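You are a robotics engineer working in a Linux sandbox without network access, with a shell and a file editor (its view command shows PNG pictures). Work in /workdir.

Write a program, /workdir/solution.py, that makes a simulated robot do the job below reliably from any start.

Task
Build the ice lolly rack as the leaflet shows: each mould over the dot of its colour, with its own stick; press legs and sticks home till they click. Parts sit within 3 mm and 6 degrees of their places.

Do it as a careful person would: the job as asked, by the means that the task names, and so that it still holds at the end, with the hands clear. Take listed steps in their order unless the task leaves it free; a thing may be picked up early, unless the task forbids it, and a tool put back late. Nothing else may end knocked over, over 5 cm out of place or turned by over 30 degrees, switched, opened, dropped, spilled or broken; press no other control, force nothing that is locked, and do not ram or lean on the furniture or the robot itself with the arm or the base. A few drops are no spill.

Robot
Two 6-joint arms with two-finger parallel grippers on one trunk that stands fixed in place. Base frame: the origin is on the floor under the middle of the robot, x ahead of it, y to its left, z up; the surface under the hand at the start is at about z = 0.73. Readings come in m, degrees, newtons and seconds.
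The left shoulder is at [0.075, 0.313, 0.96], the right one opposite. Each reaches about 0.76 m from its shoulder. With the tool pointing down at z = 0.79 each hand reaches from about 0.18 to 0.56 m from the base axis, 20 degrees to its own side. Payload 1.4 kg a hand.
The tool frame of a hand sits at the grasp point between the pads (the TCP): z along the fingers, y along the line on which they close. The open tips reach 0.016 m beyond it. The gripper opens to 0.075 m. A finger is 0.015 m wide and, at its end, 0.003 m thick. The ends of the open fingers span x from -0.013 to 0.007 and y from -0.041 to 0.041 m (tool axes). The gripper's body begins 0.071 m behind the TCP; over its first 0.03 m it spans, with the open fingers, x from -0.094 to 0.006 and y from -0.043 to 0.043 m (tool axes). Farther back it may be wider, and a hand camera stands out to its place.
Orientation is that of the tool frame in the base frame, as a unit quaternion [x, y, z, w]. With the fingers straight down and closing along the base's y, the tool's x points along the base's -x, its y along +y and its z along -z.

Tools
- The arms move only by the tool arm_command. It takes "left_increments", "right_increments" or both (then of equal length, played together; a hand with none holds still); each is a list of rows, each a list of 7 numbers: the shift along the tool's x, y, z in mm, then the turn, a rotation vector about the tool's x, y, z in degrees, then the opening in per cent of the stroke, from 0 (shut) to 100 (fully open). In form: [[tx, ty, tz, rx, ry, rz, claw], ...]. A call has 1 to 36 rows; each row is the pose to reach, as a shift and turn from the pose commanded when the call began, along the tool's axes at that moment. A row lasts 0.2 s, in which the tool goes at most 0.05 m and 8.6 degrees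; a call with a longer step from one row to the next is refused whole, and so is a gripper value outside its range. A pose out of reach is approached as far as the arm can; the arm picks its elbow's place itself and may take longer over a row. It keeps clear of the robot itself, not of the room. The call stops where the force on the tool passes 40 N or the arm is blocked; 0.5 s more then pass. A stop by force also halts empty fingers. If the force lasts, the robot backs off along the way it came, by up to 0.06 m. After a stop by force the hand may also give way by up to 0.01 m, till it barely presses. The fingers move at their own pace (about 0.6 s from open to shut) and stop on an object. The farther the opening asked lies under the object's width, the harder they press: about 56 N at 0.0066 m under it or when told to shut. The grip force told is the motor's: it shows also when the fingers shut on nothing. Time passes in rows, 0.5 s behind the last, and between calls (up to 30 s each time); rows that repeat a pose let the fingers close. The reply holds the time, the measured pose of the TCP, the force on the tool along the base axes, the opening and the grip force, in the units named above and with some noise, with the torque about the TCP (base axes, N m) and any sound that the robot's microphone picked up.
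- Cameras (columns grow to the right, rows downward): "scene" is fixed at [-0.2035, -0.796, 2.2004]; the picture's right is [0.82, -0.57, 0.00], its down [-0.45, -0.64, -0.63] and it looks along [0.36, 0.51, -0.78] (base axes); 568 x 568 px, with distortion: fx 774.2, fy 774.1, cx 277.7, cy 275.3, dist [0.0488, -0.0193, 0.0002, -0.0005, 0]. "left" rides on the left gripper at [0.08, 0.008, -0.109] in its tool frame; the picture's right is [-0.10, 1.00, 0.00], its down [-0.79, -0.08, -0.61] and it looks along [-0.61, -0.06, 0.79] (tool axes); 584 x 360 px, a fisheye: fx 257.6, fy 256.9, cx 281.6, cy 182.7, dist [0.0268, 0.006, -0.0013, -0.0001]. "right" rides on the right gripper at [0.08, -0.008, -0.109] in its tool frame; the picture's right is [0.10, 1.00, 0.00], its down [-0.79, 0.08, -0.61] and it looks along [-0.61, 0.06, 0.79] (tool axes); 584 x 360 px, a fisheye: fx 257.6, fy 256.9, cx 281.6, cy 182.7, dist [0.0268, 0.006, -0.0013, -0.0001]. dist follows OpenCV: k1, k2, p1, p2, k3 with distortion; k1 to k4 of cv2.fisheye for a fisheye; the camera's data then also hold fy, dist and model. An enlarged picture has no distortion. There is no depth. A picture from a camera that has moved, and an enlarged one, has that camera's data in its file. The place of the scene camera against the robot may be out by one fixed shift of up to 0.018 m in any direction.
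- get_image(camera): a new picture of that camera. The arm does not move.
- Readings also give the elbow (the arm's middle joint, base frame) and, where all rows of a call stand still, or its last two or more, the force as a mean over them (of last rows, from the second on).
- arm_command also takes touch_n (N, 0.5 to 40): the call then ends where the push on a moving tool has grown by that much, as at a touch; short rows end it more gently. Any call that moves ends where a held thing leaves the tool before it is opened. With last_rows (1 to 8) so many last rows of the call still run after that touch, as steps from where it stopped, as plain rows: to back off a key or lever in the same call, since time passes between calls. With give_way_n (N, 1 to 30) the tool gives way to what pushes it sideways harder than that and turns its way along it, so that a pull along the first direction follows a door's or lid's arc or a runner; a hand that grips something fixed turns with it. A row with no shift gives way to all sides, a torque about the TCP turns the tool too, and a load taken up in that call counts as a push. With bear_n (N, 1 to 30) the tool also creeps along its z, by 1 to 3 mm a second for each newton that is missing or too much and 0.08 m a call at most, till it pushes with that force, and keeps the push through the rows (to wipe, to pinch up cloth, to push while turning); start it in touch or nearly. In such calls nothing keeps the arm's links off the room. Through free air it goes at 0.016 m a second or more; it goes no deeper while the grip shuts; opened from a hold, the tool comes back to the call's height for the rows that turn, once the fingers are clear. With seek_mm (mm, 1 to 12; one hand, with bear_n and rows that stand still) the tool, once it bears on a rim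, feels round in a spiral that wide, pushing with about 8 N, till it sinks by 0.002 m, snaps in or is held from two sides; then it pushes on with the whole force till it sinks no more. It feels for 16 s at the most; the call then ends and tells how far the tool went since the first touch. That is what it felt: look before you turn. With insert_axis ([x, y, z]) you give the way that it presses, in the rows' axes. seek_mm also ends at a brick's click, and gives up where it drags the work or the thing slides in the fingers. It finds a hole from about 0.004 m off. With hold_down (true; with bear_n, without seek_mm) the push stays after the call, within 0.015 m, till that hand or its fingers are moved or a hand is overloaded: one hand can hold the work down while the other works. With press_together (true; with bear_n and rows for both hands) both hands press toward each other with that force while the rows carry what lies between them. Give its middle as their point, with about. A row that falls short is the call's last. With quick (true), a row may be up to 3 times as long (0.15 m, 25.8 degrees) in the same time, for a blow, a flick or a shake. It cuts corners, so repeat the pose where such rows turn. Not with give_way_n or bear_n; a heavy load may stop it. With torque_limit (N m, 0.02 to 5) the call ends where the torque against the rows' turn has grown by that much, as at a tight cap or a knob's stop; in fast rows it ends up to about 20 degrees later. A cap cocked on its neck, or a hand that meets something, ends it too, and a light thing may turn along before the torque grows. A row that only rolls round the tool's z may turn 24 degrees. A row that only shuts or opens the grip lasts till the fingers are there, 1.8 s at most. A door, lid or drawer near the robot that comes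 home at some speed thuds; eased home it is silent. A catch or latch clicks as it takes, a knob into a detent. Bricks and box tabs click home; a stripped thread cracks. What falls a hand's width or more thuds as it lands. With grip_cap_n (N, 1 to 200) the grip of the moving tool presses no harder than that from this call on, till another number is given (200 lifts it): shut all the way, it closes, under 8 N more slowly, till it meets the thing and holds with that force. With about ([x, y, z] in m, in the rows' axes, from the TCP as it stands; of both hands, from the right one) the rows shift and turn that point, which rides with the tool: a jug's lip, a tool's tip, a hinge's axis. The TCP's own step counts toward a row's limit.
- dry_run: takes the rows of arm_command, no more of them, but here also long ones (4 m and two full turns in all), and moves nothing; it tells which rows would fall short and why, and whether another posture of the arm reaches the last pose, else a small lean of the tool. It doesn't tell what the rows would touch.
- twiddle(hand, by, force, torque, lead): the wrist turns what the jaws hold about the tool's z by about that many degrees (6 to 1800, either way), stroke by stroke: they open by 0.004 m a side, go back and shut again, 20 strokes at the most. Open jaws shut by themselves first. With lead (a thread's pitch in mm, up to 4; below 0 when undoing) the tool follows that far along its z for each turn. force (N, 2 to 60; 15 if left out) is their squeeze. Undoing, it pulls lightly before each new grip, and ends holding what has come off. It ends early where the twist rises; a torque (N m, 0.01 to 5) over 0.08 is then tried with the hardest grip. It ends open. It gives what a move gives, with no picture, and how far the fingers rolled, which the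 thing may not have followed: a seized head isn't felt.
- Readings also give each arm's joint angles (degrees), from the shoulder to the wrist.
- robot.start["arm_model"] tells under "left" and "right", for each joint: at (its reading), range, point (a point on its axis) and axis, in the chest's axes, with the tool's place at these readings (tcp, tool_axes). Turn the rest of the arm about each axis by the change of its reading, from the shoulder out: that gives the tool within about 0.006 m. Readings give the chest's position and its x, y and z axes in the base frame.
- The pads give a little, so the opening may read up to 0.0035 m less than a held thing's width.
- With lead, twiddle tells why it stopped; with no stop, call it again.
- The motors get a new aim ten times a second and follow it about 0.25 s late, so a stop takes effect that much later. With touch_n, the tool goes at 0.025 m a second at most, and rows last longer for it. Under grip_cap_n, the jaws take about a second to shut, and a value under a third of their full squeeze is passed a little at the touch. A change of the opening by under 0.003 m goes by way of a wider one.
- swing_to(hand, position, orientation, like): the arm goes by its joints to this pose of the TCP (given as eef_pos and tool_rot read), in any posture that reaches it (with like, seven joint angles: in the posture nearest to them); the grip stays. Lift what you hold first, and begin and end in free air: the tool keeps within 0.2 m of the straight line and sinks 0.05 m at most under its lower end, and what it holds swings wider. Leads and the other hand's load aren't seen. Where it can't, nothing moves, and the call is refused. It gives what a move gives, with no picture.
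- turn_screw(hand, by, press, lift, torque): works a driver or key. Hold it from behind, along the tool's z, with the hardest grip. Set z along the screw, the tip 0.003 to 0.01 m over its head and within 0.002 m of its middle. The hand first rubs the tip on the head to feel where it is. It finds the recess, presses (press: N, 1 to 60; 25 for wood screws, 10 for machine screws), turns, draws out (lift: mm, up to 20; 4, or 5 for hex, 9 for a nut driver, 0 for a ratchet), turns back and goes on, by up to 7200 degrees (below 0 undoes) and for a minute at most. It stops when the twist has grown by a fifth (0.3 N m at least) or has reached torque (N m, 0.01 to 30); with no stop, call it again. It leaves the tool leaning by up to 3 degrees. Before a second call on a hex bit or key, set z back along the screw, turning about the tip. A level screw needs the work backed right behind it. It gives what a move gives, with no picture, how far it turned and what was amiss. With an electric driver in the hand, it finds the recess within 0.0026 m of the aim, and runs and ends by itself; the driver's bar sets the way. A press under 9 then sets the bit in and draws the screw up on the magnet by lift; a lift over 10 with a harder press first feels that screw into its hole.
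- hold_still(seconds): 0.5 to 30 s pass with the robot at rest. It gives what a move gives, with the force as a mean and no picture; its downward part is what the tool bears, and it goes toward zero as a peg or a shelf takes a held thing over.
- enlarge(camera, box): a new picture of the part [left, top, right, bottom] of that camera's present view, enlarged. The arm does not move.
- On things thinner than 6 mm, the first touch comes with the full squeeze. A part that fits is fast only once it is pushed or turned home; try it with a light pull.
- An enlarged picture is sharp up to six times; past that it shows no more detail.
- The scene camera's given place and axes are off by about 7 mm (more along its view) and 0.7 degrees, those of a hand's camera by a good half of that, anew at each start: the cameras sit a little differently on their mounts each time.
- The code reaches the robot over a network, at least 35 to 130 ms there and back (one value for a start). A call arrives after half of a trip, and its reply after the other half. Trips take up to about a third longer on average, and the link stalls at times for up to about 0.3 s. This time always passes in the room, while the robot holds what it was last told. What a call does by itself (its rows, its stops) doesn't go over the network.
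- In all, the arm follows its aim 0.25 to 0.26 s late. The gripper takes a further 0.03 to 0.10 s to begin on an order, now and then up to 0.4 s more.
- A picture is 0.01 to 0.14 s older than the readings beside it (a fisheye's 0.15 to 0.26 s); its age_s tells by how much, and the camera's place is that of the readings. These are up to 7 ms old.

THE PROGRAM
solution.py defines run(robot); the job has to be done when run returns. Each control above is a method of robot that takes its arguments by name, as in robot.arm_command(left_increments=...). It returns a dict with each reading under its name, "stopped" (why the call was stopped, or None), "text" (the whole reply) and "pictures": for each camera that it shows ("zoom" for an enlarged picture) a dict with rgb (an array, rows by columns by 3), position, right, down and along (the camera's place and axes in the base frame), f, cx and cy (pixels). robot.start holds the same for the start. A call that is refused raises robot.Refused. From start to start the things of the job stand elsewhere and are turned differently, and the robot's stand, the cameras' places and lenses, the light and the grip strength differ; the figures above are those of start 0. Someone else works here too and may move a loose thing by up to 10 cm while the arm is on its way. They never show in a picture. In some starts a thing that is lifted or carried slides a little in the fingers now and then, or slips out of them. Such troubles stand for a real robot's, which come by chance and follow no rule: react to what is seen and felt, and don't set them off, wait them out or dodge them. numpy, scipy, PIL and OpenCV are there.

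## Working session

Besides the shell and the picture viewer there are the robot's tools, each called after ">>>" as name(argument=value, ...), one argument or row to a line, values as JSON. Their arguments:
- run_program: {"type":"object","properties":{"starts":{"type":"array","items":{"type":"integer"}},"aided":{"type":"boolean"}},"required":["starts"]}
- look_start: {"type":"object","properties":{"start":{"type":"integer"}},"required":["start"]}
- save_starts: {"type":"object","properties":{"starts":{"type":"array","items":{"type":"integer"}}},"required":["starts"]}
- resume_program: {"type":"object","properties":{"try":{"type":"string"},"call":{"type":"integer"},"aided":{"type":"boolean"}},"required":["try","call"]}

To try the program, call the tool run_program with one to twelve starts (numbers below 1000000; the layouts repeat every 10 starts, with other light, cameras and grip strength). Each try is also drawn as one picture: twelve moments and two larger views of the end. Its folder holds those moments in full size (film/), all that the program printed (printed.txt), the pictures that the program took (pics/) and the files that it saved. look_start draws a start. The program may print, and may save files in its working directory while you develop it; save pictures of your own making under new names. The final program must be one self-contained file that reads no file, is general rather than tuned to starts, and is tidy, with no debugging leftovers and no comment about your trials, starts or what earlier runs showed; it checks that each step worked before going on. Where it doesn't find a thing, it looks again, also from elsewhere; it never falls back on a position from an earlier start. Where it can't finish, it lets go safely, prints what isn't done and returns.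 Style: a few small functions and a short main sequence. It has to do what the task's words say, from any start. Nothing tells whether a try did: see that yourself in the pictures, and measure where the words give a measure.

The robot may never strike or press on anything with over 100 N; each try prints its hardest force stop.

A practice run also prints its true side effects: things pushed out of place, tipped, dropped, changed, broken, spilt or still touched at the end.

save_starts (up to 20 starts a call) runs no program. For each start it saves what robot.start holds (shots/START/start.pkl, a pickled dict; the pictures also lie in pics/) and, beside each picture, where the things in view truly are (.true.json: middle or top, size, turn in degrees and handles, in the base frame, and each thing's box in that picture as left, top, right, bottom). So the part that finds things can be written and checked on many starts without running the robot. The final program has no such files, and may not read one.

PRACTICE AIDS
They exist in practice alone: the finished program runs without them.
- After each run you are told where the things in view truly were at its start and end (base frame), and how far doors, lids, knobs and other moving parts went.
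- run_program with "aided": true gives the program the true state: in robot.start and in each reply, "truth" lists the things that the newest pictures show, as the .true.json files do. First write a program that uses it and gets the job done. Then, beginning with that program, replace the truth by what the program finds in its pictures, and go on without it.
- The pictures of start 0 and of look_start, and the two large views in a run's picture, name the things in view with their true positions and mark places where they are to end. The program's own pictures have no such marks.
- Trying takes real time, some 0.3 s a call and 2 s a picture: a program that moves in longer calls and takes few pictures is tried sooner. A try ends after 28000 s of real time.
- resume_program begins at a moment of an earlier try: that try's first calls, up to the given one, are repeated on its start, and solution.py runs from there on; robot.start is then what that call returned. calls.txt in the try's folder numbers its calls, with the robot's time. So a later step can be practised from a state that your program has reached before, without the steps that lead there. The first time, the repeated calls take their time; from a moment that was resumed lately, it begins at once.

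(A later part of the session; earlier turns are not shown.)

```bash
cd /workdir; cat src/k_moves.py src/m_main.py
```

```text
# ---------------------------------------------------------------- taking hold and letting go

SLIDE = np.array([4, 1.2, 4, 4, 8, 4])
FINGERTIP = np.array([0.002, 0, 0.016])


def ways_out(arm, T, first, turning):
    """Sets of ways in two legs from the tool pose T, the plain ones first, each with how fast its room is to grow."""
    back, homeward = -T[:3, 2], unit((carry(arm.footing(arm.errors), SHOULDER[arm.hand]) - T[:3, 3]) * LEVEL)
    sides = unit(BEVELS[BEVELS[:, 2] >= 0] + 0.15 * Z)
    plain = [(0.035 * first, 0.03 * then) for then in (first, Z, unit(Z + homeward))]
    winding = [(far * way, 0.06 * then) for way in (first, back, unit(back + Z), *sides) for far in (0.012, 0.03, 0.06)
               for then in (Z, unit(Z + homeward), back)]
    share = np.array([0, 0.08, 0.2, 0.33, 0.46, 0.6, 0.73, 0.86, 1])[:, None]
    for legs, turn, growth in [(plain, 0, 0.12), (winding, 0, 0.12)] + turning * [(6 * winding, 1, 0.12)] + [(winding, 0, 0)]:
        legs, progress = np.array(legs), np.r_[share, np.ones_like(share[2:])]
        poses = shifted(T, np.concatenate([share * legs[:, :1], legs[:, :1] + share[2:] * legs[:, 1:]], 1))
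        turns = turn * progress * arm.room.random.normal(0, (0.2, 0.2, 0.6), (len(legs), 1, 3))
        poses[..., :3, :3] = Rotation.from_rotvec(turns.reshape(-1, 3)).as_matrix().reshape(len(legs), -1, 3, 3) @ T[:3, :3]
        yield poses, growth


def way_out(arm, T, opening, things, load=None):
    """Two poses by which the tool gets from T into free air, with a load of balls in its frame; or None."""
    first = -T[:3, 2] if load is None else Z
    bodies = [] if load is None else [lambda poses: carry_balls(poses, load)]
    bodies.append(lambda poses: arm.balls(arm.solve(poses)[0], opening))
    for ways, growth in ways_out(arm, T, first, load is not None):
        ways = ways[(arm.solve(ways)[1] > 1).all(1)]
        merit = 0.02 * unit(ways[:, 1, :3, 3] - T[:3, 3]) @ first - gap(T, ways[:, -1])[1] / 1000
        for body, near in product(bodies, (things[:len(GROUND)], things[len(GROUND):] + arm.room.stand)):
            if len(ways):
                space = clearance(body(ways), near, arm.other.balls(), 0.015)
                least = np.minimum(space[:, :1] + growth * length(ways[..., :3, 3] - T[:3, 3]), 0.003 + 0.02 * growth) - 0.0006
                good = (space >= least).all(1) & (space[:, -1] > 0.006)
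                ways, merit = ways[good], (merit + np.sqrt(space.clip(0)).mean(1))[good]
        if len(ways):
            return ways[np.argmax(merit + arm.room.random.normal(0, 0.002, len(ways))), [8, -1]]


def withdraw(arm):
    """Draw the hand, with what it holds, into free air."""
    load = arm.load and carry_balls(arm.in_hand, arm.load.shape.balls)
    way = way_out(arm, arm.tool, max(arm.opening, arm.width), arm.room.things(arm.load), load)
    if not arm.thread([shifted(arm.tool, 0.04 * Z) if arm.load else backed(arm.tool, 0.04)] if way is None else way):
        raise Snag(f"the {arm.hand} hand is caught on something")


def let_go(arm, wider=0.009):
    """Open the fingers a little and draw the hand away."""
    arm.set_opening(arm.width + wider)
    arm.load.pose = arm.load.goal if arm.load.done else arm.tool @ arm.in_hand
    arm.load = None
    withdraw(arm)


def held_match(arm, views):
    """The best match for the load, which may have slid or turned between the pads."""
    part, pad, things = arm.load, pose(PAD_POINT), arm.room.things(arm.load)
    moves = step_of(inv(arm.in_hand) @ pad @ SMALL_STEPS @ inv(pad) @ arm.in_hand) / 0.01 * SLIDE[:, None]
    turns = np.array([0, 1, -1, 2.5, -2.5, 4.5, -4.5, 7, -7]) * min(10, 0.6 / part.shape.radius)
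    slid = [arm.tool @ pad @ nudge((x, 0, z, 0, turn, 0)) @ inv(pad) @ arm.in_hand
            for x, z in ((0, 0), (0, 8), (8, 0), (-8, 0)) for turn in turns]
    match = best_fit(part.shape, part.look, slid[:3], views, moves.T @ moves, things, (0.006, 0.012))
    if match.score < 0.78:
        match = better(match, best_fit(part.shape, part.look, slid[3:], views, moves.T @ moves, things, enough=0.8))
    if match.score < 0.55 and len(views) > 2 and not part.shape.rim:
        middle = carry(part.pose, part.shape.middle)
        starts = guesses(part.shape, part.look, views, ANY_TURNS[:3000], middle - 0.04, middle + 0.04, 8)
        match = better(match, best_fit(part.shape, part.look, starts, views, [8] * 6, things))
    return match


def watch(arm, sharp, *more):
    """Measure how the load lies in the hand, to so many metres. Returns the pictures, which show more points too."""
    part, views = arm.load, []
    points = np.vstack([part.shape.points(arm.tool @ arm.in_hand), *more])
    own = arm.look(widened(points, 0.015))
    for view in chain([own], islice(close_views(arm.other, points, part, 0.04, 0.15, [own]), 4)):
        views.append(view)
        match = held_match(arm, views)
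        note("watch", match.score, 1e3 * match.blur(part.shape.points(match.pose)), step_of(inv(arm.tool) @ match.pose @ inv(arm.in_hand)), arm.width, view=view, draw=[(match.pose, part.shape)])
        if match.score > 0.78 and match.blur(part.shape.points(match.pose)) < sharp:
            break
    if match.score < 0.45:
        if arm.width < 0.001:
            arm.lose()
        raise Trouble(f"the {part.name} is not seen well in the hand")
    arm.in_hand = inv(arm.tool) @ match.pose
    return views


def grasp(arm, part, grip, width, way_in, square):
    """Go to a part, see just where it is, and shut the fingers on it. square is the grip without its skew."""
    planned, points = part.pose, part.shape.points(part.pose)
    arm.travel(arm.solve(way_in[1])[0])
    if not arm.sees(points[length(points - (planned @ grip)[:3, 3]) < 0.06]):
        arm.thread(way_in[:1])
    view, things = arm.look(part.shape.points(planned, 0.014)), arm.room.things(part)
    T, score, *_ = best_fit(part.shape, part.look, [planned], [view], [1.5] * 6, things, (0.005, 0.008), 0.7)
    note("pre-grasp", score, step_of(inv(planned) @ T), view=view, draw=[(T, part.shape)])
    if score < 0.4:
        T, (shown, *_, covered) = planned, outline(view, part.shape, planned, things)
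        if len(shown) > 20 + covered / 2:
            raise Trouble(f"the {part.name} is no longer where it was")
    there = arm.thread([T @ inv(planned) @ way_in[0], T @ grip]) and arm.settle(T @ grip, 0.0015)
    miss, opening = step_of(inv(arm.tool) @ T @ grip), arm.opening
    if there:
        arm.set_opening(0)
    note("gripped", miss, arm.width, width)
    if not there or abs(arm.width - width) > 0.005:
        arm.set_opening(opening)
        arm.trace(T @ inv(planned) @ way_in, 0.007)
        raise Snag(f"the fingers have missed the {part.name}")
    arm.load, arm.in_hand = part, nudge(miss * (1, 0, 1, 0, 1, 0)) @ inv(square)
    return T @ inv(planned)


def pick_up(arm, part, numbers):
    """Pick a part up with a grip. Returns False, with nothing touched, if there is no way to it."""
    arm.other.park()
    things = arm.room.things(part)
    (grip, square), (width, _), _ = part.kind.grips.make(numbers * np.array([[1] * 7, [1] * 5 + [0] * 2]))
    opening, T = opening_for(width, numbers), part.pose @ grip
    way_in = way_out(arm, T, opening, things + [(part.pose, part.shape)])
    lift = way_out(arm, T, width, things if part.failures < 2 else arm.room.fixed, carry_balls(inv(grip), part.shape.balls))
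    if way_in is None or lift is None:
        return False
    arm.set_opening(opening)
    try:
        arm.route(arm.solve(way_in[1])[0], 0.02)
    except NoWay:
        return False
    lift, start = grasp(arm, part, grip, width, way_in, square) @ lift, arm.tool
    if not arm.thread(lift):
        arm.thread([start] if gap(arm.tool, start)[0] < gap(lift[0], start)[0] + 0.005 else [lift[0], start], 0.012)
        let_go(arm)
        raise Snag(f"the {part.name} is caught on something")
    return True


def touch(room, spot, way=np.zeros(3)):
    """Set the shut fingertips of a hand on a spot from which they can go some way. Returns the arm and the tool's pose."""
    poses = shifted(ANY_TURNS[ANY_TURNS[:, 2, 2] < -0.45], spot) @ pose(-FINGERTIP)
    shifts = (0.007 * Z, 0.04 * Z, way + 0.04 * Z)
    costs = np.array([sum(pose_costs(arm, shifted(poses, by), 0.003, room.things()) for by in shifts)
                      + 8 * (1 + poses[:, 2, 2]) + 99 * bool(arm.load) for arm in room.arms])
    if costs.min() > 10:
        raise NoWay("no finger reaches the spot to press on")
    which, k = np.unravel_index(costs.argmin(), costs.shape)
    arm, T = room.arms[which], poses[k]
    arm.other.park()
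    arm.set_opening(0.003)
    arm.travel(arm.solve(shifted(T, 0.04 * Z))[0])
    if not arm.thread([shifted(T, 0.005 * Z)]):
        raise Snag(f"the {arm.hand} hand is caught on something")
    arm.trace([shifted(T, -0.002 * Z)], 0.0025)
    return arm, T


def lift_off(arm):
    arm.push(arm.tool, FINGERTIP, -0.5 * Z, 4)
    arm.thread([shifted(arm.tool, 0.04 * Z)])


def drag(room, part):
    """Slide a part with a fingertip to where it can be gripped best."""
    start, points, things, costs = part.pose, part.shape.points(part.pose), room.things(part), {}
    middle, raising = carry(start, part.shape.middle), np.linspace(0, 0.07 * Z, 8)
    spot = points[np.argmax(points[:, 2] - 2 * length((points - middle) * LEVEL) - hidden(things, middle + Z, points, 0.008))]
    for way in np.c_[np.vstack([0.035 * OCTAGON, 0.07 * OCTAGON]), np.zeros(16)]:
        space = clearance(carry_balls(shifted(start, np.linspace(0, way, 8)), part.shape.balls), things)
        if space.min() > min(space[0], 0) - 0.002:
            part.pose = shifted(start, way)
            overhead = clearance(carry_balls(shifted(part.pose, raising), part.shape.balls), things[len(GROUND):]).min()
            grip = min(pick_grips(arm, part, things)[1].min(initial=99) for arm in room.arms)
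            costs[tuple(way)] = grip + 20 * length(way) + 3 * ramp(overhead, 0.02, 0)
    part.pose = start
    note("drag", costs)
    if costs:
        way = np.array(min(costs, key=costs.get))
        arm, T = touch(room, spot, way)
        arm.push(T, FINGERTIP, -2 * Z, 3)
        arm.push(shifted(T, way), FINGERTIP, -2 * Z, 12)
        part.pose = shifted(start, way)
        lift_off(arm)


def fetch(room, part):
    """Pick the part up in the way that suits the rest of its journey best. A hard one is left for later at first."""
    options, grips = [], part.kind.grips
    for arm in room.arms if part.snags < 2 else []:
        numbers, costs = pick_grips(arm, part, room.things(part))
        able = np.flatnonzero(costs < (2.5, 6, 4, 10)[part.failures % 4])
        if len(able):
            T, width, _ = grips.make(numbers[able] * (1, 1, 1, 1, 1, 0, 0))
            onward = place_costs(arm, part, T, width).min(0)
            if (costs[able] + onward).min() > costs[0] + 2.5:
                after = onward_costs(arm.other, part)
                for k in np.sort(thinned(numbers[able, :5], 1.5 * grips.cell))[:40]:
                    onward[k] = min(onward[k], (grips.beside(T[k], width[k]) + after).min())
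            options += zip(costs[able] + onward, [arm] * len(able), numbers[able])
    for cost, arm, numbers in sorted(options, key=lambda option: option[0])[:20]:
        note("try", arm.hand, cost, numbers)
        if cost < 20 and pick_up(arm, part, numbers):
            return arm
    part.snags %= 2
    if part.failures:
        drag(room, part)
    raise NoWay(f"neither hand can get at the {part.name}")


def hand_over(giver, grip, width, T):
    """Pass the load at the pose T to the other hand, which takes it with a grip; not so if it has slid in the fingers."""
    taker, part, before = giver.other, giver.load, giver.in_hand
    if clearance(giver.balls(giver.solve(T @ inv(before))[0])[None], [], taker.balls(), 0.1)[0] < 0.1:
        taker.park()
    giver.travel(giver.solve(T @ inv(before))[0])
    taker.set_opening(width + 0.012)
    watch(giver, 0.0016)
    far, angle = gap(before, giver.in_hand)
    if far > 0.004 or angle > 6:
        return giver
    part.pose = giver.tool @ giver.in_hand
    grasp(taker, part, grip, width, np.array([backed(part.pose @ grip, by) for by in (0.03, 0.06)]), grip)
    let_go(giver, 0.012)
    return taker


def ready_hand(arm):
    """Pass the load from hand to hand till it is held so that it can go into its place."""
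    part, grips = arm.load, arm.load.kind.grips
    for _ in range(7):
        own = held_costs(arm).min()
        passed = grips.beside(inv(arm.in_hand), arm.width + 0.001) + onward_costs(arm.other, part) if own > 3 else np.zeros(0)
        better = [k for k in np.argsort(passed)[:30] if passed[k] < (own - 0.5 if own < 10 else 20)]
        meetings = ((k, meeting(arm, grips.T[k], grips.width[k])) for k in better)
        k, T = next(((k, T) for k, T in meetings if T is not None), (None, None))
        note("own", arm.hand, own, "pass", None if k is None else (passed[k], grips.width[k], step_of(grips.T[k]), step_of(T)))
        if T is None and own < 10:
            return arm
        if T is None:
            break
        arm = hand_over(arm, grips.T[k], grips.width[k], T)
        dump(arm.room, "passed " + part.name)
    raise NoWay(f"the {part.name} can't be brought into a fitting grip")


def put_down(arm):
    """Lay the load on a free spot of the board."""
    room, shape = arm.room, arm.load.shape
    arm.other.park()
    poses = ANY_WAY_UP[room.random.integers(len(ANY_WAY_UP), size=9000)] @ pose(-shape.middle)
    height = -shape.points(poses)[..., 2].min(1)
    poses = shifted(poses, np.c_[room.random.uniform((-0.16, -0.4), (0.05, 0.4), (len(poses), 2)), height + BOARD_Z / 1000 + 0.001])
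    keep = np.flatnonzero(arm.solve(shifted(poses, 0.05 * Z) @ inv(arm.in_hand))[1] > 3)
    keep = keep[np.argsort(height[keep])[:1500]]
    space = clearance(carry_balls(poses[keep], shape.balls), room.things(arm.load)[len(GROUND):], most=0.04)
    cost = pose_costs(arm, poses[keep] @ inv(arm.in_hand), arm.width + 0.009, room.things(arm.load))
    T = poses[keep[np.argmin(cost + 100 * height[keep] + 0.05 / space.clip(0.001))]] @ inv(arm.in_hand)
    arm.travel(arm.solve(shifted(T, 0.05 * Z))[0])
    arm.trace([T], 0.007)
    let_go(arm)


# ---------------------------------------------------------------- the job

def take_stock(room):
    """Calibrate the arms, read the dots and find the parts. Returns the steps of the leaflet."""
    find_base(room)
    views = []
    for arm in room.arms:
        calibrate_arm(arm)
        room.place_stand()
        views += survey(arm)
    steps = leaflet_steps(dot_colours(views))
    room.fixed, room.parts = GROUND + WOODWORK + PALE_THINGS, sum(steps, [])
    find_parts(room, views)
    note([(part.name, round(float(part.score), 2)) for part in room.parts])
    dump(room, "surveyed")
    return steps


def bring(room, part):
    """Take a part from wherever it is to its place, and see that it sits there."""
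    arm = next((arm for arm in room.arms if arm.load is part), None)
    if arm is None:
        locate(room, part)
        part.done = rise(part, part.pose) < (np.inf if part.shape is STICK else 0.0025)
    if not part.done:
        arm = arm or fetch(room, part)
        dump(room, "held " + part.name)
        put_in(ready_hand(arm))
    part.pose = part.goal
    if part.shape is STICK and not part.clicked:
        secure(room)
    confirm(room, part)
    dump(room, "done " + part.name)


def get_clear(room, keep):
    """After a step that failed, bring the hands into free air, and lay down what they hold unless it is to be kept."""
    for arm in sorted(room.arms, key=lambda arm: arm.load is not None):
        with contextlib.suppress(Trouble):
            if arm.load and (arm.load.done or arm.other.load):
                let_go(arm)
            elif arm.room_for(arm.q[None], 0.02)[0] < 0.012:
                withdraw(arm)
            if arm.load and not keep:
                put_down(arm)


@contextlib.contextmanager
def going_on(room, part=None):
    """Go on after a step that makes trouble, and count that against the part."""
    try:
        yield
    except Trouble as trouble:
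        print(f"{trouble}.")
        note("TROUBLE", trouble)
        snag = bool(part) and isinstance(trouble, Snag)
        rack = [(other.pose, other.shape) for other in room.parts if other.done]
        aside = snag and all(clearance(arm.balls()[None], rack, most=0.1)[0] > 0.06 for arm in room.arms)
        if part:
            part.failures, part.snags = part.failures + 1, part.snags + snag
        get_clear(room, keep=bool(part) and part.failures % 3 > 0)
        if aside:
            with contextlib.suppress(Trouble):
                find_board(room)


def do_step(room, parts):
    """Fit the parts of one step. One that makes trouble is tried again, after the others unless it is in a hand."""
    waiting = [part for part in parts if part.onto and part.onto.done and not part.done]
    while waiting:
        part = waiting.pop(0)
        note("=====", part.name, part.failures)
        with going_on(room, part):
            bring(room, part)
        if part.failures < 14 and not part.done:
            waiting.insert(0 if any(arm.load for arm in room.arms) else len(waiting), part)


def review(room):
    """Look the rack over, and see to each mould without a stick and each stick that does not show in its place."""
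    covered = [part.onto for part in room.parts if part.done]
    for arm in room.arms:
        doubtful = [part for part in room.parts if part.done and part.look in COLOURS and part not in covered
                    and part.seat[1, 3] * SIDE[arm.hand] > 0]
        with going_on(room):
            if doubtful:
                arm.other.park()
                views = list(islice(close_views(arm, np.vstack([part.shape.points(part.goal) for part in doubtful]), steepness=0.3), 3))
                doubtful = [part for part in doubtful if seen_rise(room, part, views) > leeway(part)]
        for part in doubtful:
            with going_on(room):
                confirm(room, part)


def build(room, steps):
    """Go through the leaflet, as far as the parts in place allow."""
    for step in steps:
        do_step(room, step)
        if step is steps[-1]:
            review(room)
        secure(room)
        if not (any if step[0].look in COLOURS else all)(part.done for part in step):
            break


def report(room):
    missing = [part.name for part in room.parts if not (part.done and part.seen_home)] if room.parts else ["all parts"]
    print("Not in place: " + ", ".join(missing) + "." if missing else "All parts are in place.")
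    if room.missing_clicks > 0:
        print(f"{room.missing_clicks} of the legs and sticks did not click home.")


def run(robot):
    room = Room(robot)
    with going_on(room):
        steps = take_stock(room)
        build(room, steps)
        if room.missing_clicks > 0 or not all(part.done for part in room.parts):
            build(room, steps)
    get_clear(room, keep=False)
    for arm in room.arms:
        with going_on(room):
            arm.park()
    report(room)
```

```bash
cd /workdir; cat src/f_arm.py src/g_room.py
```

```text
# ---------------------------------------------------------------- one arm, placed in the room by its own camera

class Trouble(Exception):
    """A step that did not work."""


class NoWay(Trouble):
    """A move that can't be planned."""


class Snag(Trouble):
    """A move that something was in the way of."""


STROKE, PLAY, MOST_LAG = 0.075, 0.1, 0.09
# An arm's errors: six joint offsets, six joints' give under weight, the shoulder's pose and the camera's pose.
USUAL_ERRORS = np.r_[[0] * 6, 0, 0.045, 0.025, 0.35, 0.7, 0.7, 0, 0, 0, 0, -1, 0, [0] * 6]
ERROR_SPREAD = np.r_[1, 1, 1, 3, 3, 3, 0.01, 0.01, 0.01, 0.08, 0.12, 0.3, 30, 30, 10, 0.7, 0.7, 5, [4] * 3, [0.4] * 3]


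class Arm:
    def __init__(self, room, hand):
        self.room, self.hand = room, hand
        self.errors, self.sightings, self.white = USUAL_ERRORS, [], np.full(3, 230, np.float32)
        self.opening, self.load, self.in_hand = STROKE, None, None
        start = room.robot.start
        self.aim, self.swivel = tool_of(hand, start), joints_of(hand, start)[0]
        self.mount = inv(self.aim) @ camera_of(start["pictures"][hand])
        self.fisheye = View(start["pictures"][hand], pose())

    # ---- where the arm is

    @property
    def read(self):
        """The joint angles as the motors tell them."""
        reply = self.room.reply
        return (joints_of(self.hand, reply) + inverse(self.hand, tool_of(self.hand, reply))[0]) / 2

    @property
    def geared(self):
        """The angles read, but for the first joint, which trails its motor by the play of its gear."""
        return np.r_[self.swivel, self.read[1:]]

    def slack(self, q, errors):
        """What the joints' errors, their give and their play add to the angles."""
        torques = weight_torques(self.hand, q)
        return errors[:6] + errors[6:12] * torques + PLAY * np.tanh(torques / 0.05) * (0, 0, 0, 1, 1, 0)

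    def footing(self, errors):
        """The robot's frame in the room, as this arm's shoulder has it."""
        shoulder = pose(SHOULDER[self.hand])
        return self.room.robot_pose @ shoulder @ nudge(errors[12:18]) @ inv(shoulder)

    def camera_at(self, read, errors):
        return self.footing(errors) @ forward(self.hand, read + self.slack(read, errors)) @ self.mount @ nudge(errors[18:])

    @property
    def q(self):
        """The true joint angles, with what the gears give under the arm's weight and its push."""
        read = self.read
        return self.geared + self.slack(read, self.errors) - self.errors[6:12] * (inverse(self.hand, self.aim)[0] - read) / JOINT_GIVE

    @property
    def tool(self):
        return self.tool_at(self.q)

    @property
    def width(self):
        return self.room.reply[self.hand + "_opening"]

    def tool_at(self, q):
        return self.footing(self.errors) @ forward(self.hand, q)

    def solve(self, T):
        """The joint angles for tool poses in the room, and how many degrees they have to spare."""
        return inverse(self.hand, inv(self.footing(self.errors)) @ T, self.errors[:6])

    def calibrate(self):
        """Fit the arm's errors to all the camera poses from which it has seen the base."""
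        read, seen, weight = (np.array(column) for column in zip(*self.sightings))

        def misses(x):
            off = step_of(self.camera_at(read, USUAL_ERRORS + x * ERROR_SPREAD) @ inv(seen))
            return np.r_[(weight @ off[..., None]).ravel(), x]

        x = least_squares(misses, (self.errors - USUAL_ERRORS) / ERROR_SPREAD, loss="soft_l1", f_scale=3).x
        self.errors = USUAL_ERRORS + x * ERROR_SPREAD

    def balls(self, q=None, opening=None):
        """The arm's body as balls, for one posture or several."""
        q = self.q if q is None else q
        frames = self.footing(self.errors) @ np.array(link_frames(self.hand, q))
        fingers = finger_pair(self.width if opening is None else opening)
        return np.concatenate([carry_balls(frames[-1], fingers), carry_balls(frames[-1], np.vstack([PALM, CAMERA[self.hand]]))]
                              + [carry_balls(frames[k], balls) for k, balls in LINK_BALLS.items()], -2)

    @property
    def other(self):
        return next(arm for arm in self.room.arms if arm is not self)

    def room_for(self, q, most=0.03):
        """How far the arm and what it holds keep from everything else in these postures."""
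        balls = self.balls(q, max(self.opening, self.width))
        if self.load:
            balls = np.concatenate([balls, carry_balls(self.tool_at(q) @ self.in_hand, self.load.shape.balls)], -2)
        return clearance(balls, self.room.things(self.load) + self.room.stand, self.other.balls(), most)

    # ---- moves

    def command(self, aims):
        """Send the motors through poses of the tool that lie a row apart."""
        claw = 100 * np.clip(self.opening / STROKE, 0, 1)
        for k in range(0, len(aims), 18):
            rows = [[round(float(value), 3) for value in (*row, claw)] for row in step_of(inv(self.aim) @ aims[k:k + 18])]
            reply = self.room.call("arm_command", **{self.hand + "_increments": rows})
            self.aim = self.aim @ nudge(rows[-1][:6])
            way, end = inverse(self.hand, aims[k:k + 18])[0][:, 0], self.read[0]
            for angle in (*way[np.abs(way - end) > 0.5], end):
                self.swivel = np.clip(self.swivel, angle - PLAY, angle + PLAY)
            if reply["stopped"] or "out of reach" in reply["text"]:
                note("STOPPED", self.hand, reply["stopped"], self.width)
                self.take_aim()
                if self.load and self.opening == 0 and (self.width < 0.001 or "left the tool" in reply["text"]):
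                    self.lose()
                if reply["stopped"]:
                    raise Snag(f"the {self.hand} arm was stopped: {reply['stopped']}")
                raise NoWay(f"the {self.hand} arm falls short")

    def take_aim(self):
        """Count the next moves from where the arm is, so that it keeps the lag that it has."""
        self.aim = tool_of(self.hand, self.room.reply)

    def lose(self):
        """Note that the load has fallen, and look for it under the hand next."""
        part, self.load = self.load, None
        T = self.tool @ self.in_hand
        part.pose, part.score = shifted(T, -carry(T, part.shape.middle) * Z), 0.0
        raise Trouble(f"the {part.name} has left the hand")

    def follow(self, postures):
        """Go through postures that lie a row apart."""
        aims = forward(self.hand, postures - self.slack(postures - self.slack(postures, self.errors), self.errors))
        self.command(np.vstack([line(a, b, 0.045, 8.4) for a, b in zip([self.aim, *aims], [*aims, aims[-1]])]))

    def trace(self, poses, step=0.01):
        """Move the tool straight from pose to pose."""
        corners = [self.tool, *poses]
        self.follow(self.solve(np.vstack([line(a, b, step) for a, b in zip(corners, corners[1:])]))[0])

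    def settle(self, T, within):
        """Make up for the joints' friction, so that the tool gets to a pose. Tells if nothing is in its way."""
        lag = pose()
        for tries_left in range(7, -1, -1):
            miss, aim, force = gap(self.tool, T)[0], self.aim, length(self.room.reply[self.hand + "_force"])
            self.take_aim()
            lag = inv(self.aim) @ aim @ lag
            if miss < max(within, 0.0045 - 0.0009 * tries_left):
                break
            if not tries_left or length(lag[:3, 3]) > (0.008 if force > 9 else 0.021):
                note("held up", miss, force, length(lag[:3, 3]), tries_left)
                self.aim = self.aim @ lag
                self.trace([self.tool])
                return miss < 0.0045
            self.trace([T])
        return True

    def thread(self, poses, step=0.036):
        """Move the tool from pose to pose, the more exactly the less room it has. Tells if nothing was in its way."""
        for T in np.vstack([line(a, b, step, 90) for a, b in zip([self.tool, *poses], poses)]):
            self.trace([T], 0.008)
            if not self.settle(T, max(0.5 * self.room_for(self.solve(T[None])[0])[0], 0.0012)):
                return False
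        return True

    def push(self, T, point, force, rows):
        """Aim so far beyond the pose T that, held up there, a point of the tool's frame pushes with a force."""
        q, aim = self.solve(T)[0], inverse(self.hand, self.aim)[0]
        beyond = (JOINT_GIVE + self.errors[6:12]) * push_torques(self.hand, q, point, force @ self.footing(self.errors)[:3, :3])
        beyond /= max(gap(self.tool_at(q + beyond), T)[0] / MOST_LAG, 1)
        self.follow(np.linspace(aim + self.slack(aim, self.errors), q + beyond, rows + 1)[1:])

    def set_opening(self, opening):
        self.opening = min(opening, STROKE)
        with contextlib.suppress(NoWay):
            self.command(np.array([self.aim] * 3))

    def sweep(self, a, b):
        """Postures, a row apart, along the straight way of the joints."""
        way = np.linspace(a, b, int(np.abs(b - a).max()) + 2)
        far, angle = gap(*(forward(self.hand, part) for part in (way[:-1], way[1:])))
        rows = np.r_[0, np.cumsum(np.maximum(far / 0.028, angle / 7).clip(0.1))]
        share = np.interp(np.linspace(0, rows[-1], int(rows[-1]) + 2), rows, np.linspace(0, 1, len(way)))
        return a + share[1:, None] * (b - a)

    def route(self, goal, margin):
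        """Postures that lead to the goal without touching anything, by two turning points at the most."""
        start = self.q
        ends = np.array([start, goal])
        end_room, end_place = self.room_for(ends, margin), self.tool_at(ends)[:, :3, 3]
        end_spare = self.solve(self.tool_at(ends))[1].min()

        def clear(a, b):
            way = np.linspace(a, b, 2 * len(self.sweep(a, b)) + 1)
            poses = self.tool_at(way)
            least = np.minimum((end_room - 0.003 + 0.15 * cdist(poses[:, :3, 3], end_place)).min(1), margin)
            return all(self.solve(poses)[1] > min(end_spare - 0.5, 2)) and all(self.room_for(way, margin) >= least)

        if clear(start, goal):
            return [goal]
        random = self.room.random
        points = np.linspace(start, goal, 600) + random.normal(size=(600, 6)) * random.uniform(5, 45, (600, 1))
        points = points[self.solve(self.tool_at(points))[1] > 5]
        points = points[(self.room_for(points, margin) >= margin) & (points > JOINT_MIN + 8).all(1)
                        & (points < JOINT_MAX - 8).all(1) & (points[:, 2] > 30)]
        firsts, lasts = [], []
        for point in points[np.argsort(cdist(points, ends).sum(1))][:120]:
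            first, last = clear(start, point), clear(point, goal)
            if first and last:
                return [point, goal]
            firsts, lasts = firsts + [point] * first, lasts + [point] * last
        for first, last in sorted(((a, b) for a in firsts for b in lasts), key=lambda ab: length(ab[0] - ab[1]))[:80]:
            if clear(first, last):
                return [first, last, goal]
        raise NoWay(f"the {self.hand} arm finds no free way")

    def travel(self, goal, margin=0.02):
        """Go through free air to a posture, and back again over a stretch on which something holds the arm."""
        corners = [self.q] + self.route(goal, margin)
        way = np.vstack([corners[0]] + [self.sweep(a, b) for a, b in zip(corners, corners[1:])])
        for k in range(0, len(way) - 1, 17):
            stretch = way[k:k + 18]
            self.follow(stretch[1:])
            if gap(self.tool, self.tool_at(stretch[-1]))[0] > 0.018:
                self.follow(stretch[::-1])
                self.take_aim()
                raise Snag(f"something holds the {self.hand} arm back")
        self.take_aim()

    def park(self):
        goal = np.array([55 * SIDE[self.hand], -20, 100, 80, 0, 0.0])
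        if np.abs(self.q - goal).max() > 10:
            self.travel(goal)

    # ---- looking

    def look(self, points=None):
        """A picture by the hand's camera: all of it, or enlarged round some points."""
        self.room.call("hold_still", seconds=0.5)
        if points is None:
            picture = self.room.call("get_image", camera=self.hand)["pictures"][self.hand]
        else:
            pixels, size = self.fisheye.lens(carry(inv(self.camera_at(self.geared, self.errors)), points)), self.fisheye.size
            low, high = pixels.min(0).clip(0, size - 60), pixels.max(0)
            frame = [int(value) for value in (*low, *high.clip(low + 60, size))]
            picture = self.room.call("enlarge", camera=self.hand, box=frame)["pictures"]["zoom"]
        return self.view_of(picture)

    def sees(self, points):
        """Whether most of the points lie in the camera's field."""
        pixels = self.fisheye.lens(carry(inv(self.camera_at(self.geared, self.errors)), points))
        return ((pixels > 0) & (pixels < self.fisheye.size)).all(1).mean() > 0.6

    def view_of(self, picture):
        return View(picture, self.camera_at(self.geared, self.errors), np.vstack([self.balls(), self.other.balls()]), self.white)

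    def lookouts(self, middle, distances, margin, steepness, stray=0.0):
        """Free postures with the camera aimed at a point past the fingers, and the camera's places.

        stray is how far to the sides of the picture the point may be.
        """
        random, turns = self.room.random, np.tile(ANY_TURNS, (3, 1, 1))
        sight = unit(CLEAR_SIGHT + stray * random.uniform(-1, 1, (len(turns), 3)) * (0.3, 1, 0))
        sight = (turns[:, :3, :3] @ sight[..., None])[..., 0]
        turns, sight = (column[sight[:, 2] < -steepness] for column in (turns, sight))
        eyes = middle - sight * random.uniform(*distances, (len(turns), 1))
        q, spare = self.solve(shifted(turns, eyes - turns[:, :3, :3] @ self.mount[:3, 3]))
        keep = random.permutation(np.flatnonzero(spare > 6))[:600]
        keep = keep[self.room_for(q[keep], margin) >= margin] if len(keep) else keep
        return q[keep], eyes[keep]


ANY_TURNS = np.array([pose(turn=R) for R in Rotation.random(9000, 1).as_matrix()])
CLEAR_SIGHT = unit(np.array([-0.28, 0, 1]))


# ---------------------------------------------------------------- the workplace

class Room:
    """The robot, its arms and the parts, all in the frame that the rack's base has at the start."""

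    def __init__(self, robot):
        self.robot, self.reply, self.random = robot, robot.start, np.random.default_rng(0)
        self.robot_pose, self.fixed, self.parts, self.snaps, self.pops = pose(), [], [], 0, 0
        self.arms = [Arm(self, hand) for hand in SIDE]
        self.place_stand()

    def place_stand(self):
        """Place the robot's stand by where the hands truly are when they read as pointing down before it."""
        read = [inverse(arm.hand, pose((0.35, 0.28 * SIDE[arm.hand], 0.9)) @ POINTING_DOWN)[0] for arm in self.arms]
        left, right = (arm.tool_at(q + arm.slack(q, arm.errors))[:3, 3] for arm, q in zip(self.arms, read))
        x, y, _ = left - right
        self.stand = [(pose((left + right) / 2, (0, 0, np.degrees(np.arctan2(-x, y)))) @ pose((-0.35, 0, -0.9)), STAND)]

    def call(self, name, **arguments):
        try:
            reply = getattr(self.robot, name)(**arguments)
        except self.robot.Refused as refusal:
            raise Trouble(f"{name} was refused: {refusal}") from refusal
        self.reply = {**self.reply, **reply}
        heard = " ".join(line for line in reply["text"].splitlines() if line.startswith("heard"))
        self.snaps, self.pops = self.snaps + heard.count("snap"), self.pops + heard.count("pop")
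        return self.reply

    @property
    def missing_clicks(self):
        """How many of the parts in place have not clicked, or have popped out again."""
        return sum(part.done and part.kind.clicks for part in self.parts) - self.snaps + self.pops

    def things(self, *but):
        """Everything that stands in the room or is held, as (pose, shape)."""
        for arm in self.arms:
            if arm.load:
                arm.load.pose = arm.tool @ arm.in_hand
        return self.fixed + [(part.pose, part.shape) for part in self.parts if part.pose is not None and part not in but]

    def move_rack(self, change):
        """Shift the base and all that sits on it, keeping it level."""
        base = change @ self.parts[0].pose
        for part in self.parts:
            if part.done:
                part.pose = pose(base[:3, 3], (0, 0, turn_of(base)[2])) @ part.seat

    def move_board(self, change):
        """Shift the board with its woodwork and the loose parts on it."""
        self.fixed = [(change @ T, shape) for T, shape in self.fixed[:len(GROUND + WOODWORK)]] + PALE_THINGS
        for part in self.parts:
            if not part.done and part.pose is not None and abs(part.pose[1, 3]) < 0.43:
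                part.pose = change @ part.pose


def base_in(view, low, high, degrees):
    """The pose of the base in a picture, how much of its outline shows there, and how sure the pose is."""
    starts = guesses(BASE, "white", [view], spin(2, np.arange(-degrees, degrees + 1, 3)), low, high, 8)
    starts = [T @ pose((0, y, 0)) for y in (0, 0.03, -0.03) for T in starts]
    return best_fit(BASE, "white", starts, [view], [25, 25, 25, 6, 6, 6], reaches=(0.008, 0.016))


def find_base(room):
    """Put the room's frame on the base, looking from several places if need be."""
    room.fixed = [(pose(), Shape([box((0, 1000), (-1000, 1000), (600, 860))]))]
    for x, y in ((0.33, 0.0), (0.3, 0.15), (0.38, 0.07)):
        for arm in room.arms:
            with contextlib.suppress(Trouble):
                arm.other.park()
                arm.travel(arm.solve(pose((x, y * SIDE[arm.hand], 1.02)) @ spin(1, -20) @ POINTING_DOWN)[0])
                T, score, *_ = base_in(arm.look(), (0.25, -0.3, 0.75), (0.65, 0.3, 0.75), 45)
                note("find base", score)
                if score > 0.7:
                    room.robot_pose = inv(pose((*T[:2, 3], 0.758), (0, 0, turn_of(T)[2])))
                    room.fixed = GROUND + WOODWORK + PALE_THINGS + UNSEEN_PARTS
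                    room.place_stand()
                    return
    raise Trouble("the rack's base is not to be seen")


def sight_base(arm, wider):
    """Look at the base from where the hand is, and add that to the arm's calibration."""
    view = arm.look(BASE.corners + wider * np.sign(BASE.corners))
    match = best_fit(BASE, "white", [pose()], [view], [25, 25, 25, 6, 6, 6], reaches=(0.008, 0.016))
    if match.score < 0.9:
        match = better(match, base_in(view, (-0.06, -0.06, -0.009), (0.06, 0.06, -0.009), 12))
    note("sight", arm.hand, match.score, step_of(match.pose))
    if match.score > 0.75:
        doubt = match.doubt + np.diag([0, 0, 0.2, 0.05, 0.05, 0.05]) ** 2
        arm.sightings.append((arm.geared, inv(match.pose) @ view.T, np.linalg.cholesky(inv(doubt)).T))
        arm.calibrate()
        arm.white = np.median(sample(view.smooth, view.pixels(carry(match.pose, ring((75, 255), 8, 0)[0]))[None])[0], 0)


def calibrate_arm(arm, count=11):
    """Look at the base from postures that differ as much as can be."""
    arm.other.park()
    tried = []
    while len(arm.sightings) < count:
        known = len(arm.sightings) > 2
        q, _ = arm.lookouts(np.zeros(3), (0.24, 0.36), 0.06 if known else 0.09, 0.6 if known else 0.9)
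        if not len(q) or len(tried) > 2 * count:
            raise Trouble(f"the {arm.hand} camera does not get enough good pictures of the base")
        tried.append(q[cdist(q, tried).min(1).argmax() if known else length(q - arm.q).argmin() if not tried
                       else np.abs(cdist(q, tried).min(1) - 50).argmin()])
        with contextlib.suppress(Trouble):
            arm.travel(tried[-1], 0.06)
            sight_base(arm, 0.015 if known else 0.04)


def survey(arm):
    """Pictures from above of the arm's half of the table."""
    arm.other.park()
    arm.set_opening(0.004)
    views = []
    for k, y in enumerate((0.03, 0.22, 0.4) if arm.hand == "left" else (-0.05, -0.23, -0.41, -0.59)):
        for x in (-0.11, 0.05, 0.2)[::(-1) ** k]:
            middle = np.array([x, y, BOARD_Z / 1000])
            q, eyes = arm.lookouts(middle, (0.28, 0.34), 0.04, 0.45)
            if len(q):
                with contextlib.suppress(Trouble):
                    arm.travel(q[np.argmin(length(q - arm.q) / 600 + length(unit(eyes - middle) - Z))], 0.04)
                    views.append(arm.look())
    return views


def dot_colours(views):
    """The colours of the dots on the base, from its +y end on."""
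    dots = np.array([[[(DOT_X + dx, y + dy, 0) for dx in (-2, 0, 2) for dy in (-2, 0, 2)] for y in HOLE_Y]]) / 1000
    votes = np.array([evidence(colour, showing(views, np.zeros(3), 0.45), dots)[0].mean(1) for colour in COLOURS])
    return [list(COLOURS)[k] for k in linear_sum_assignment(-votes.T)[1]]
```

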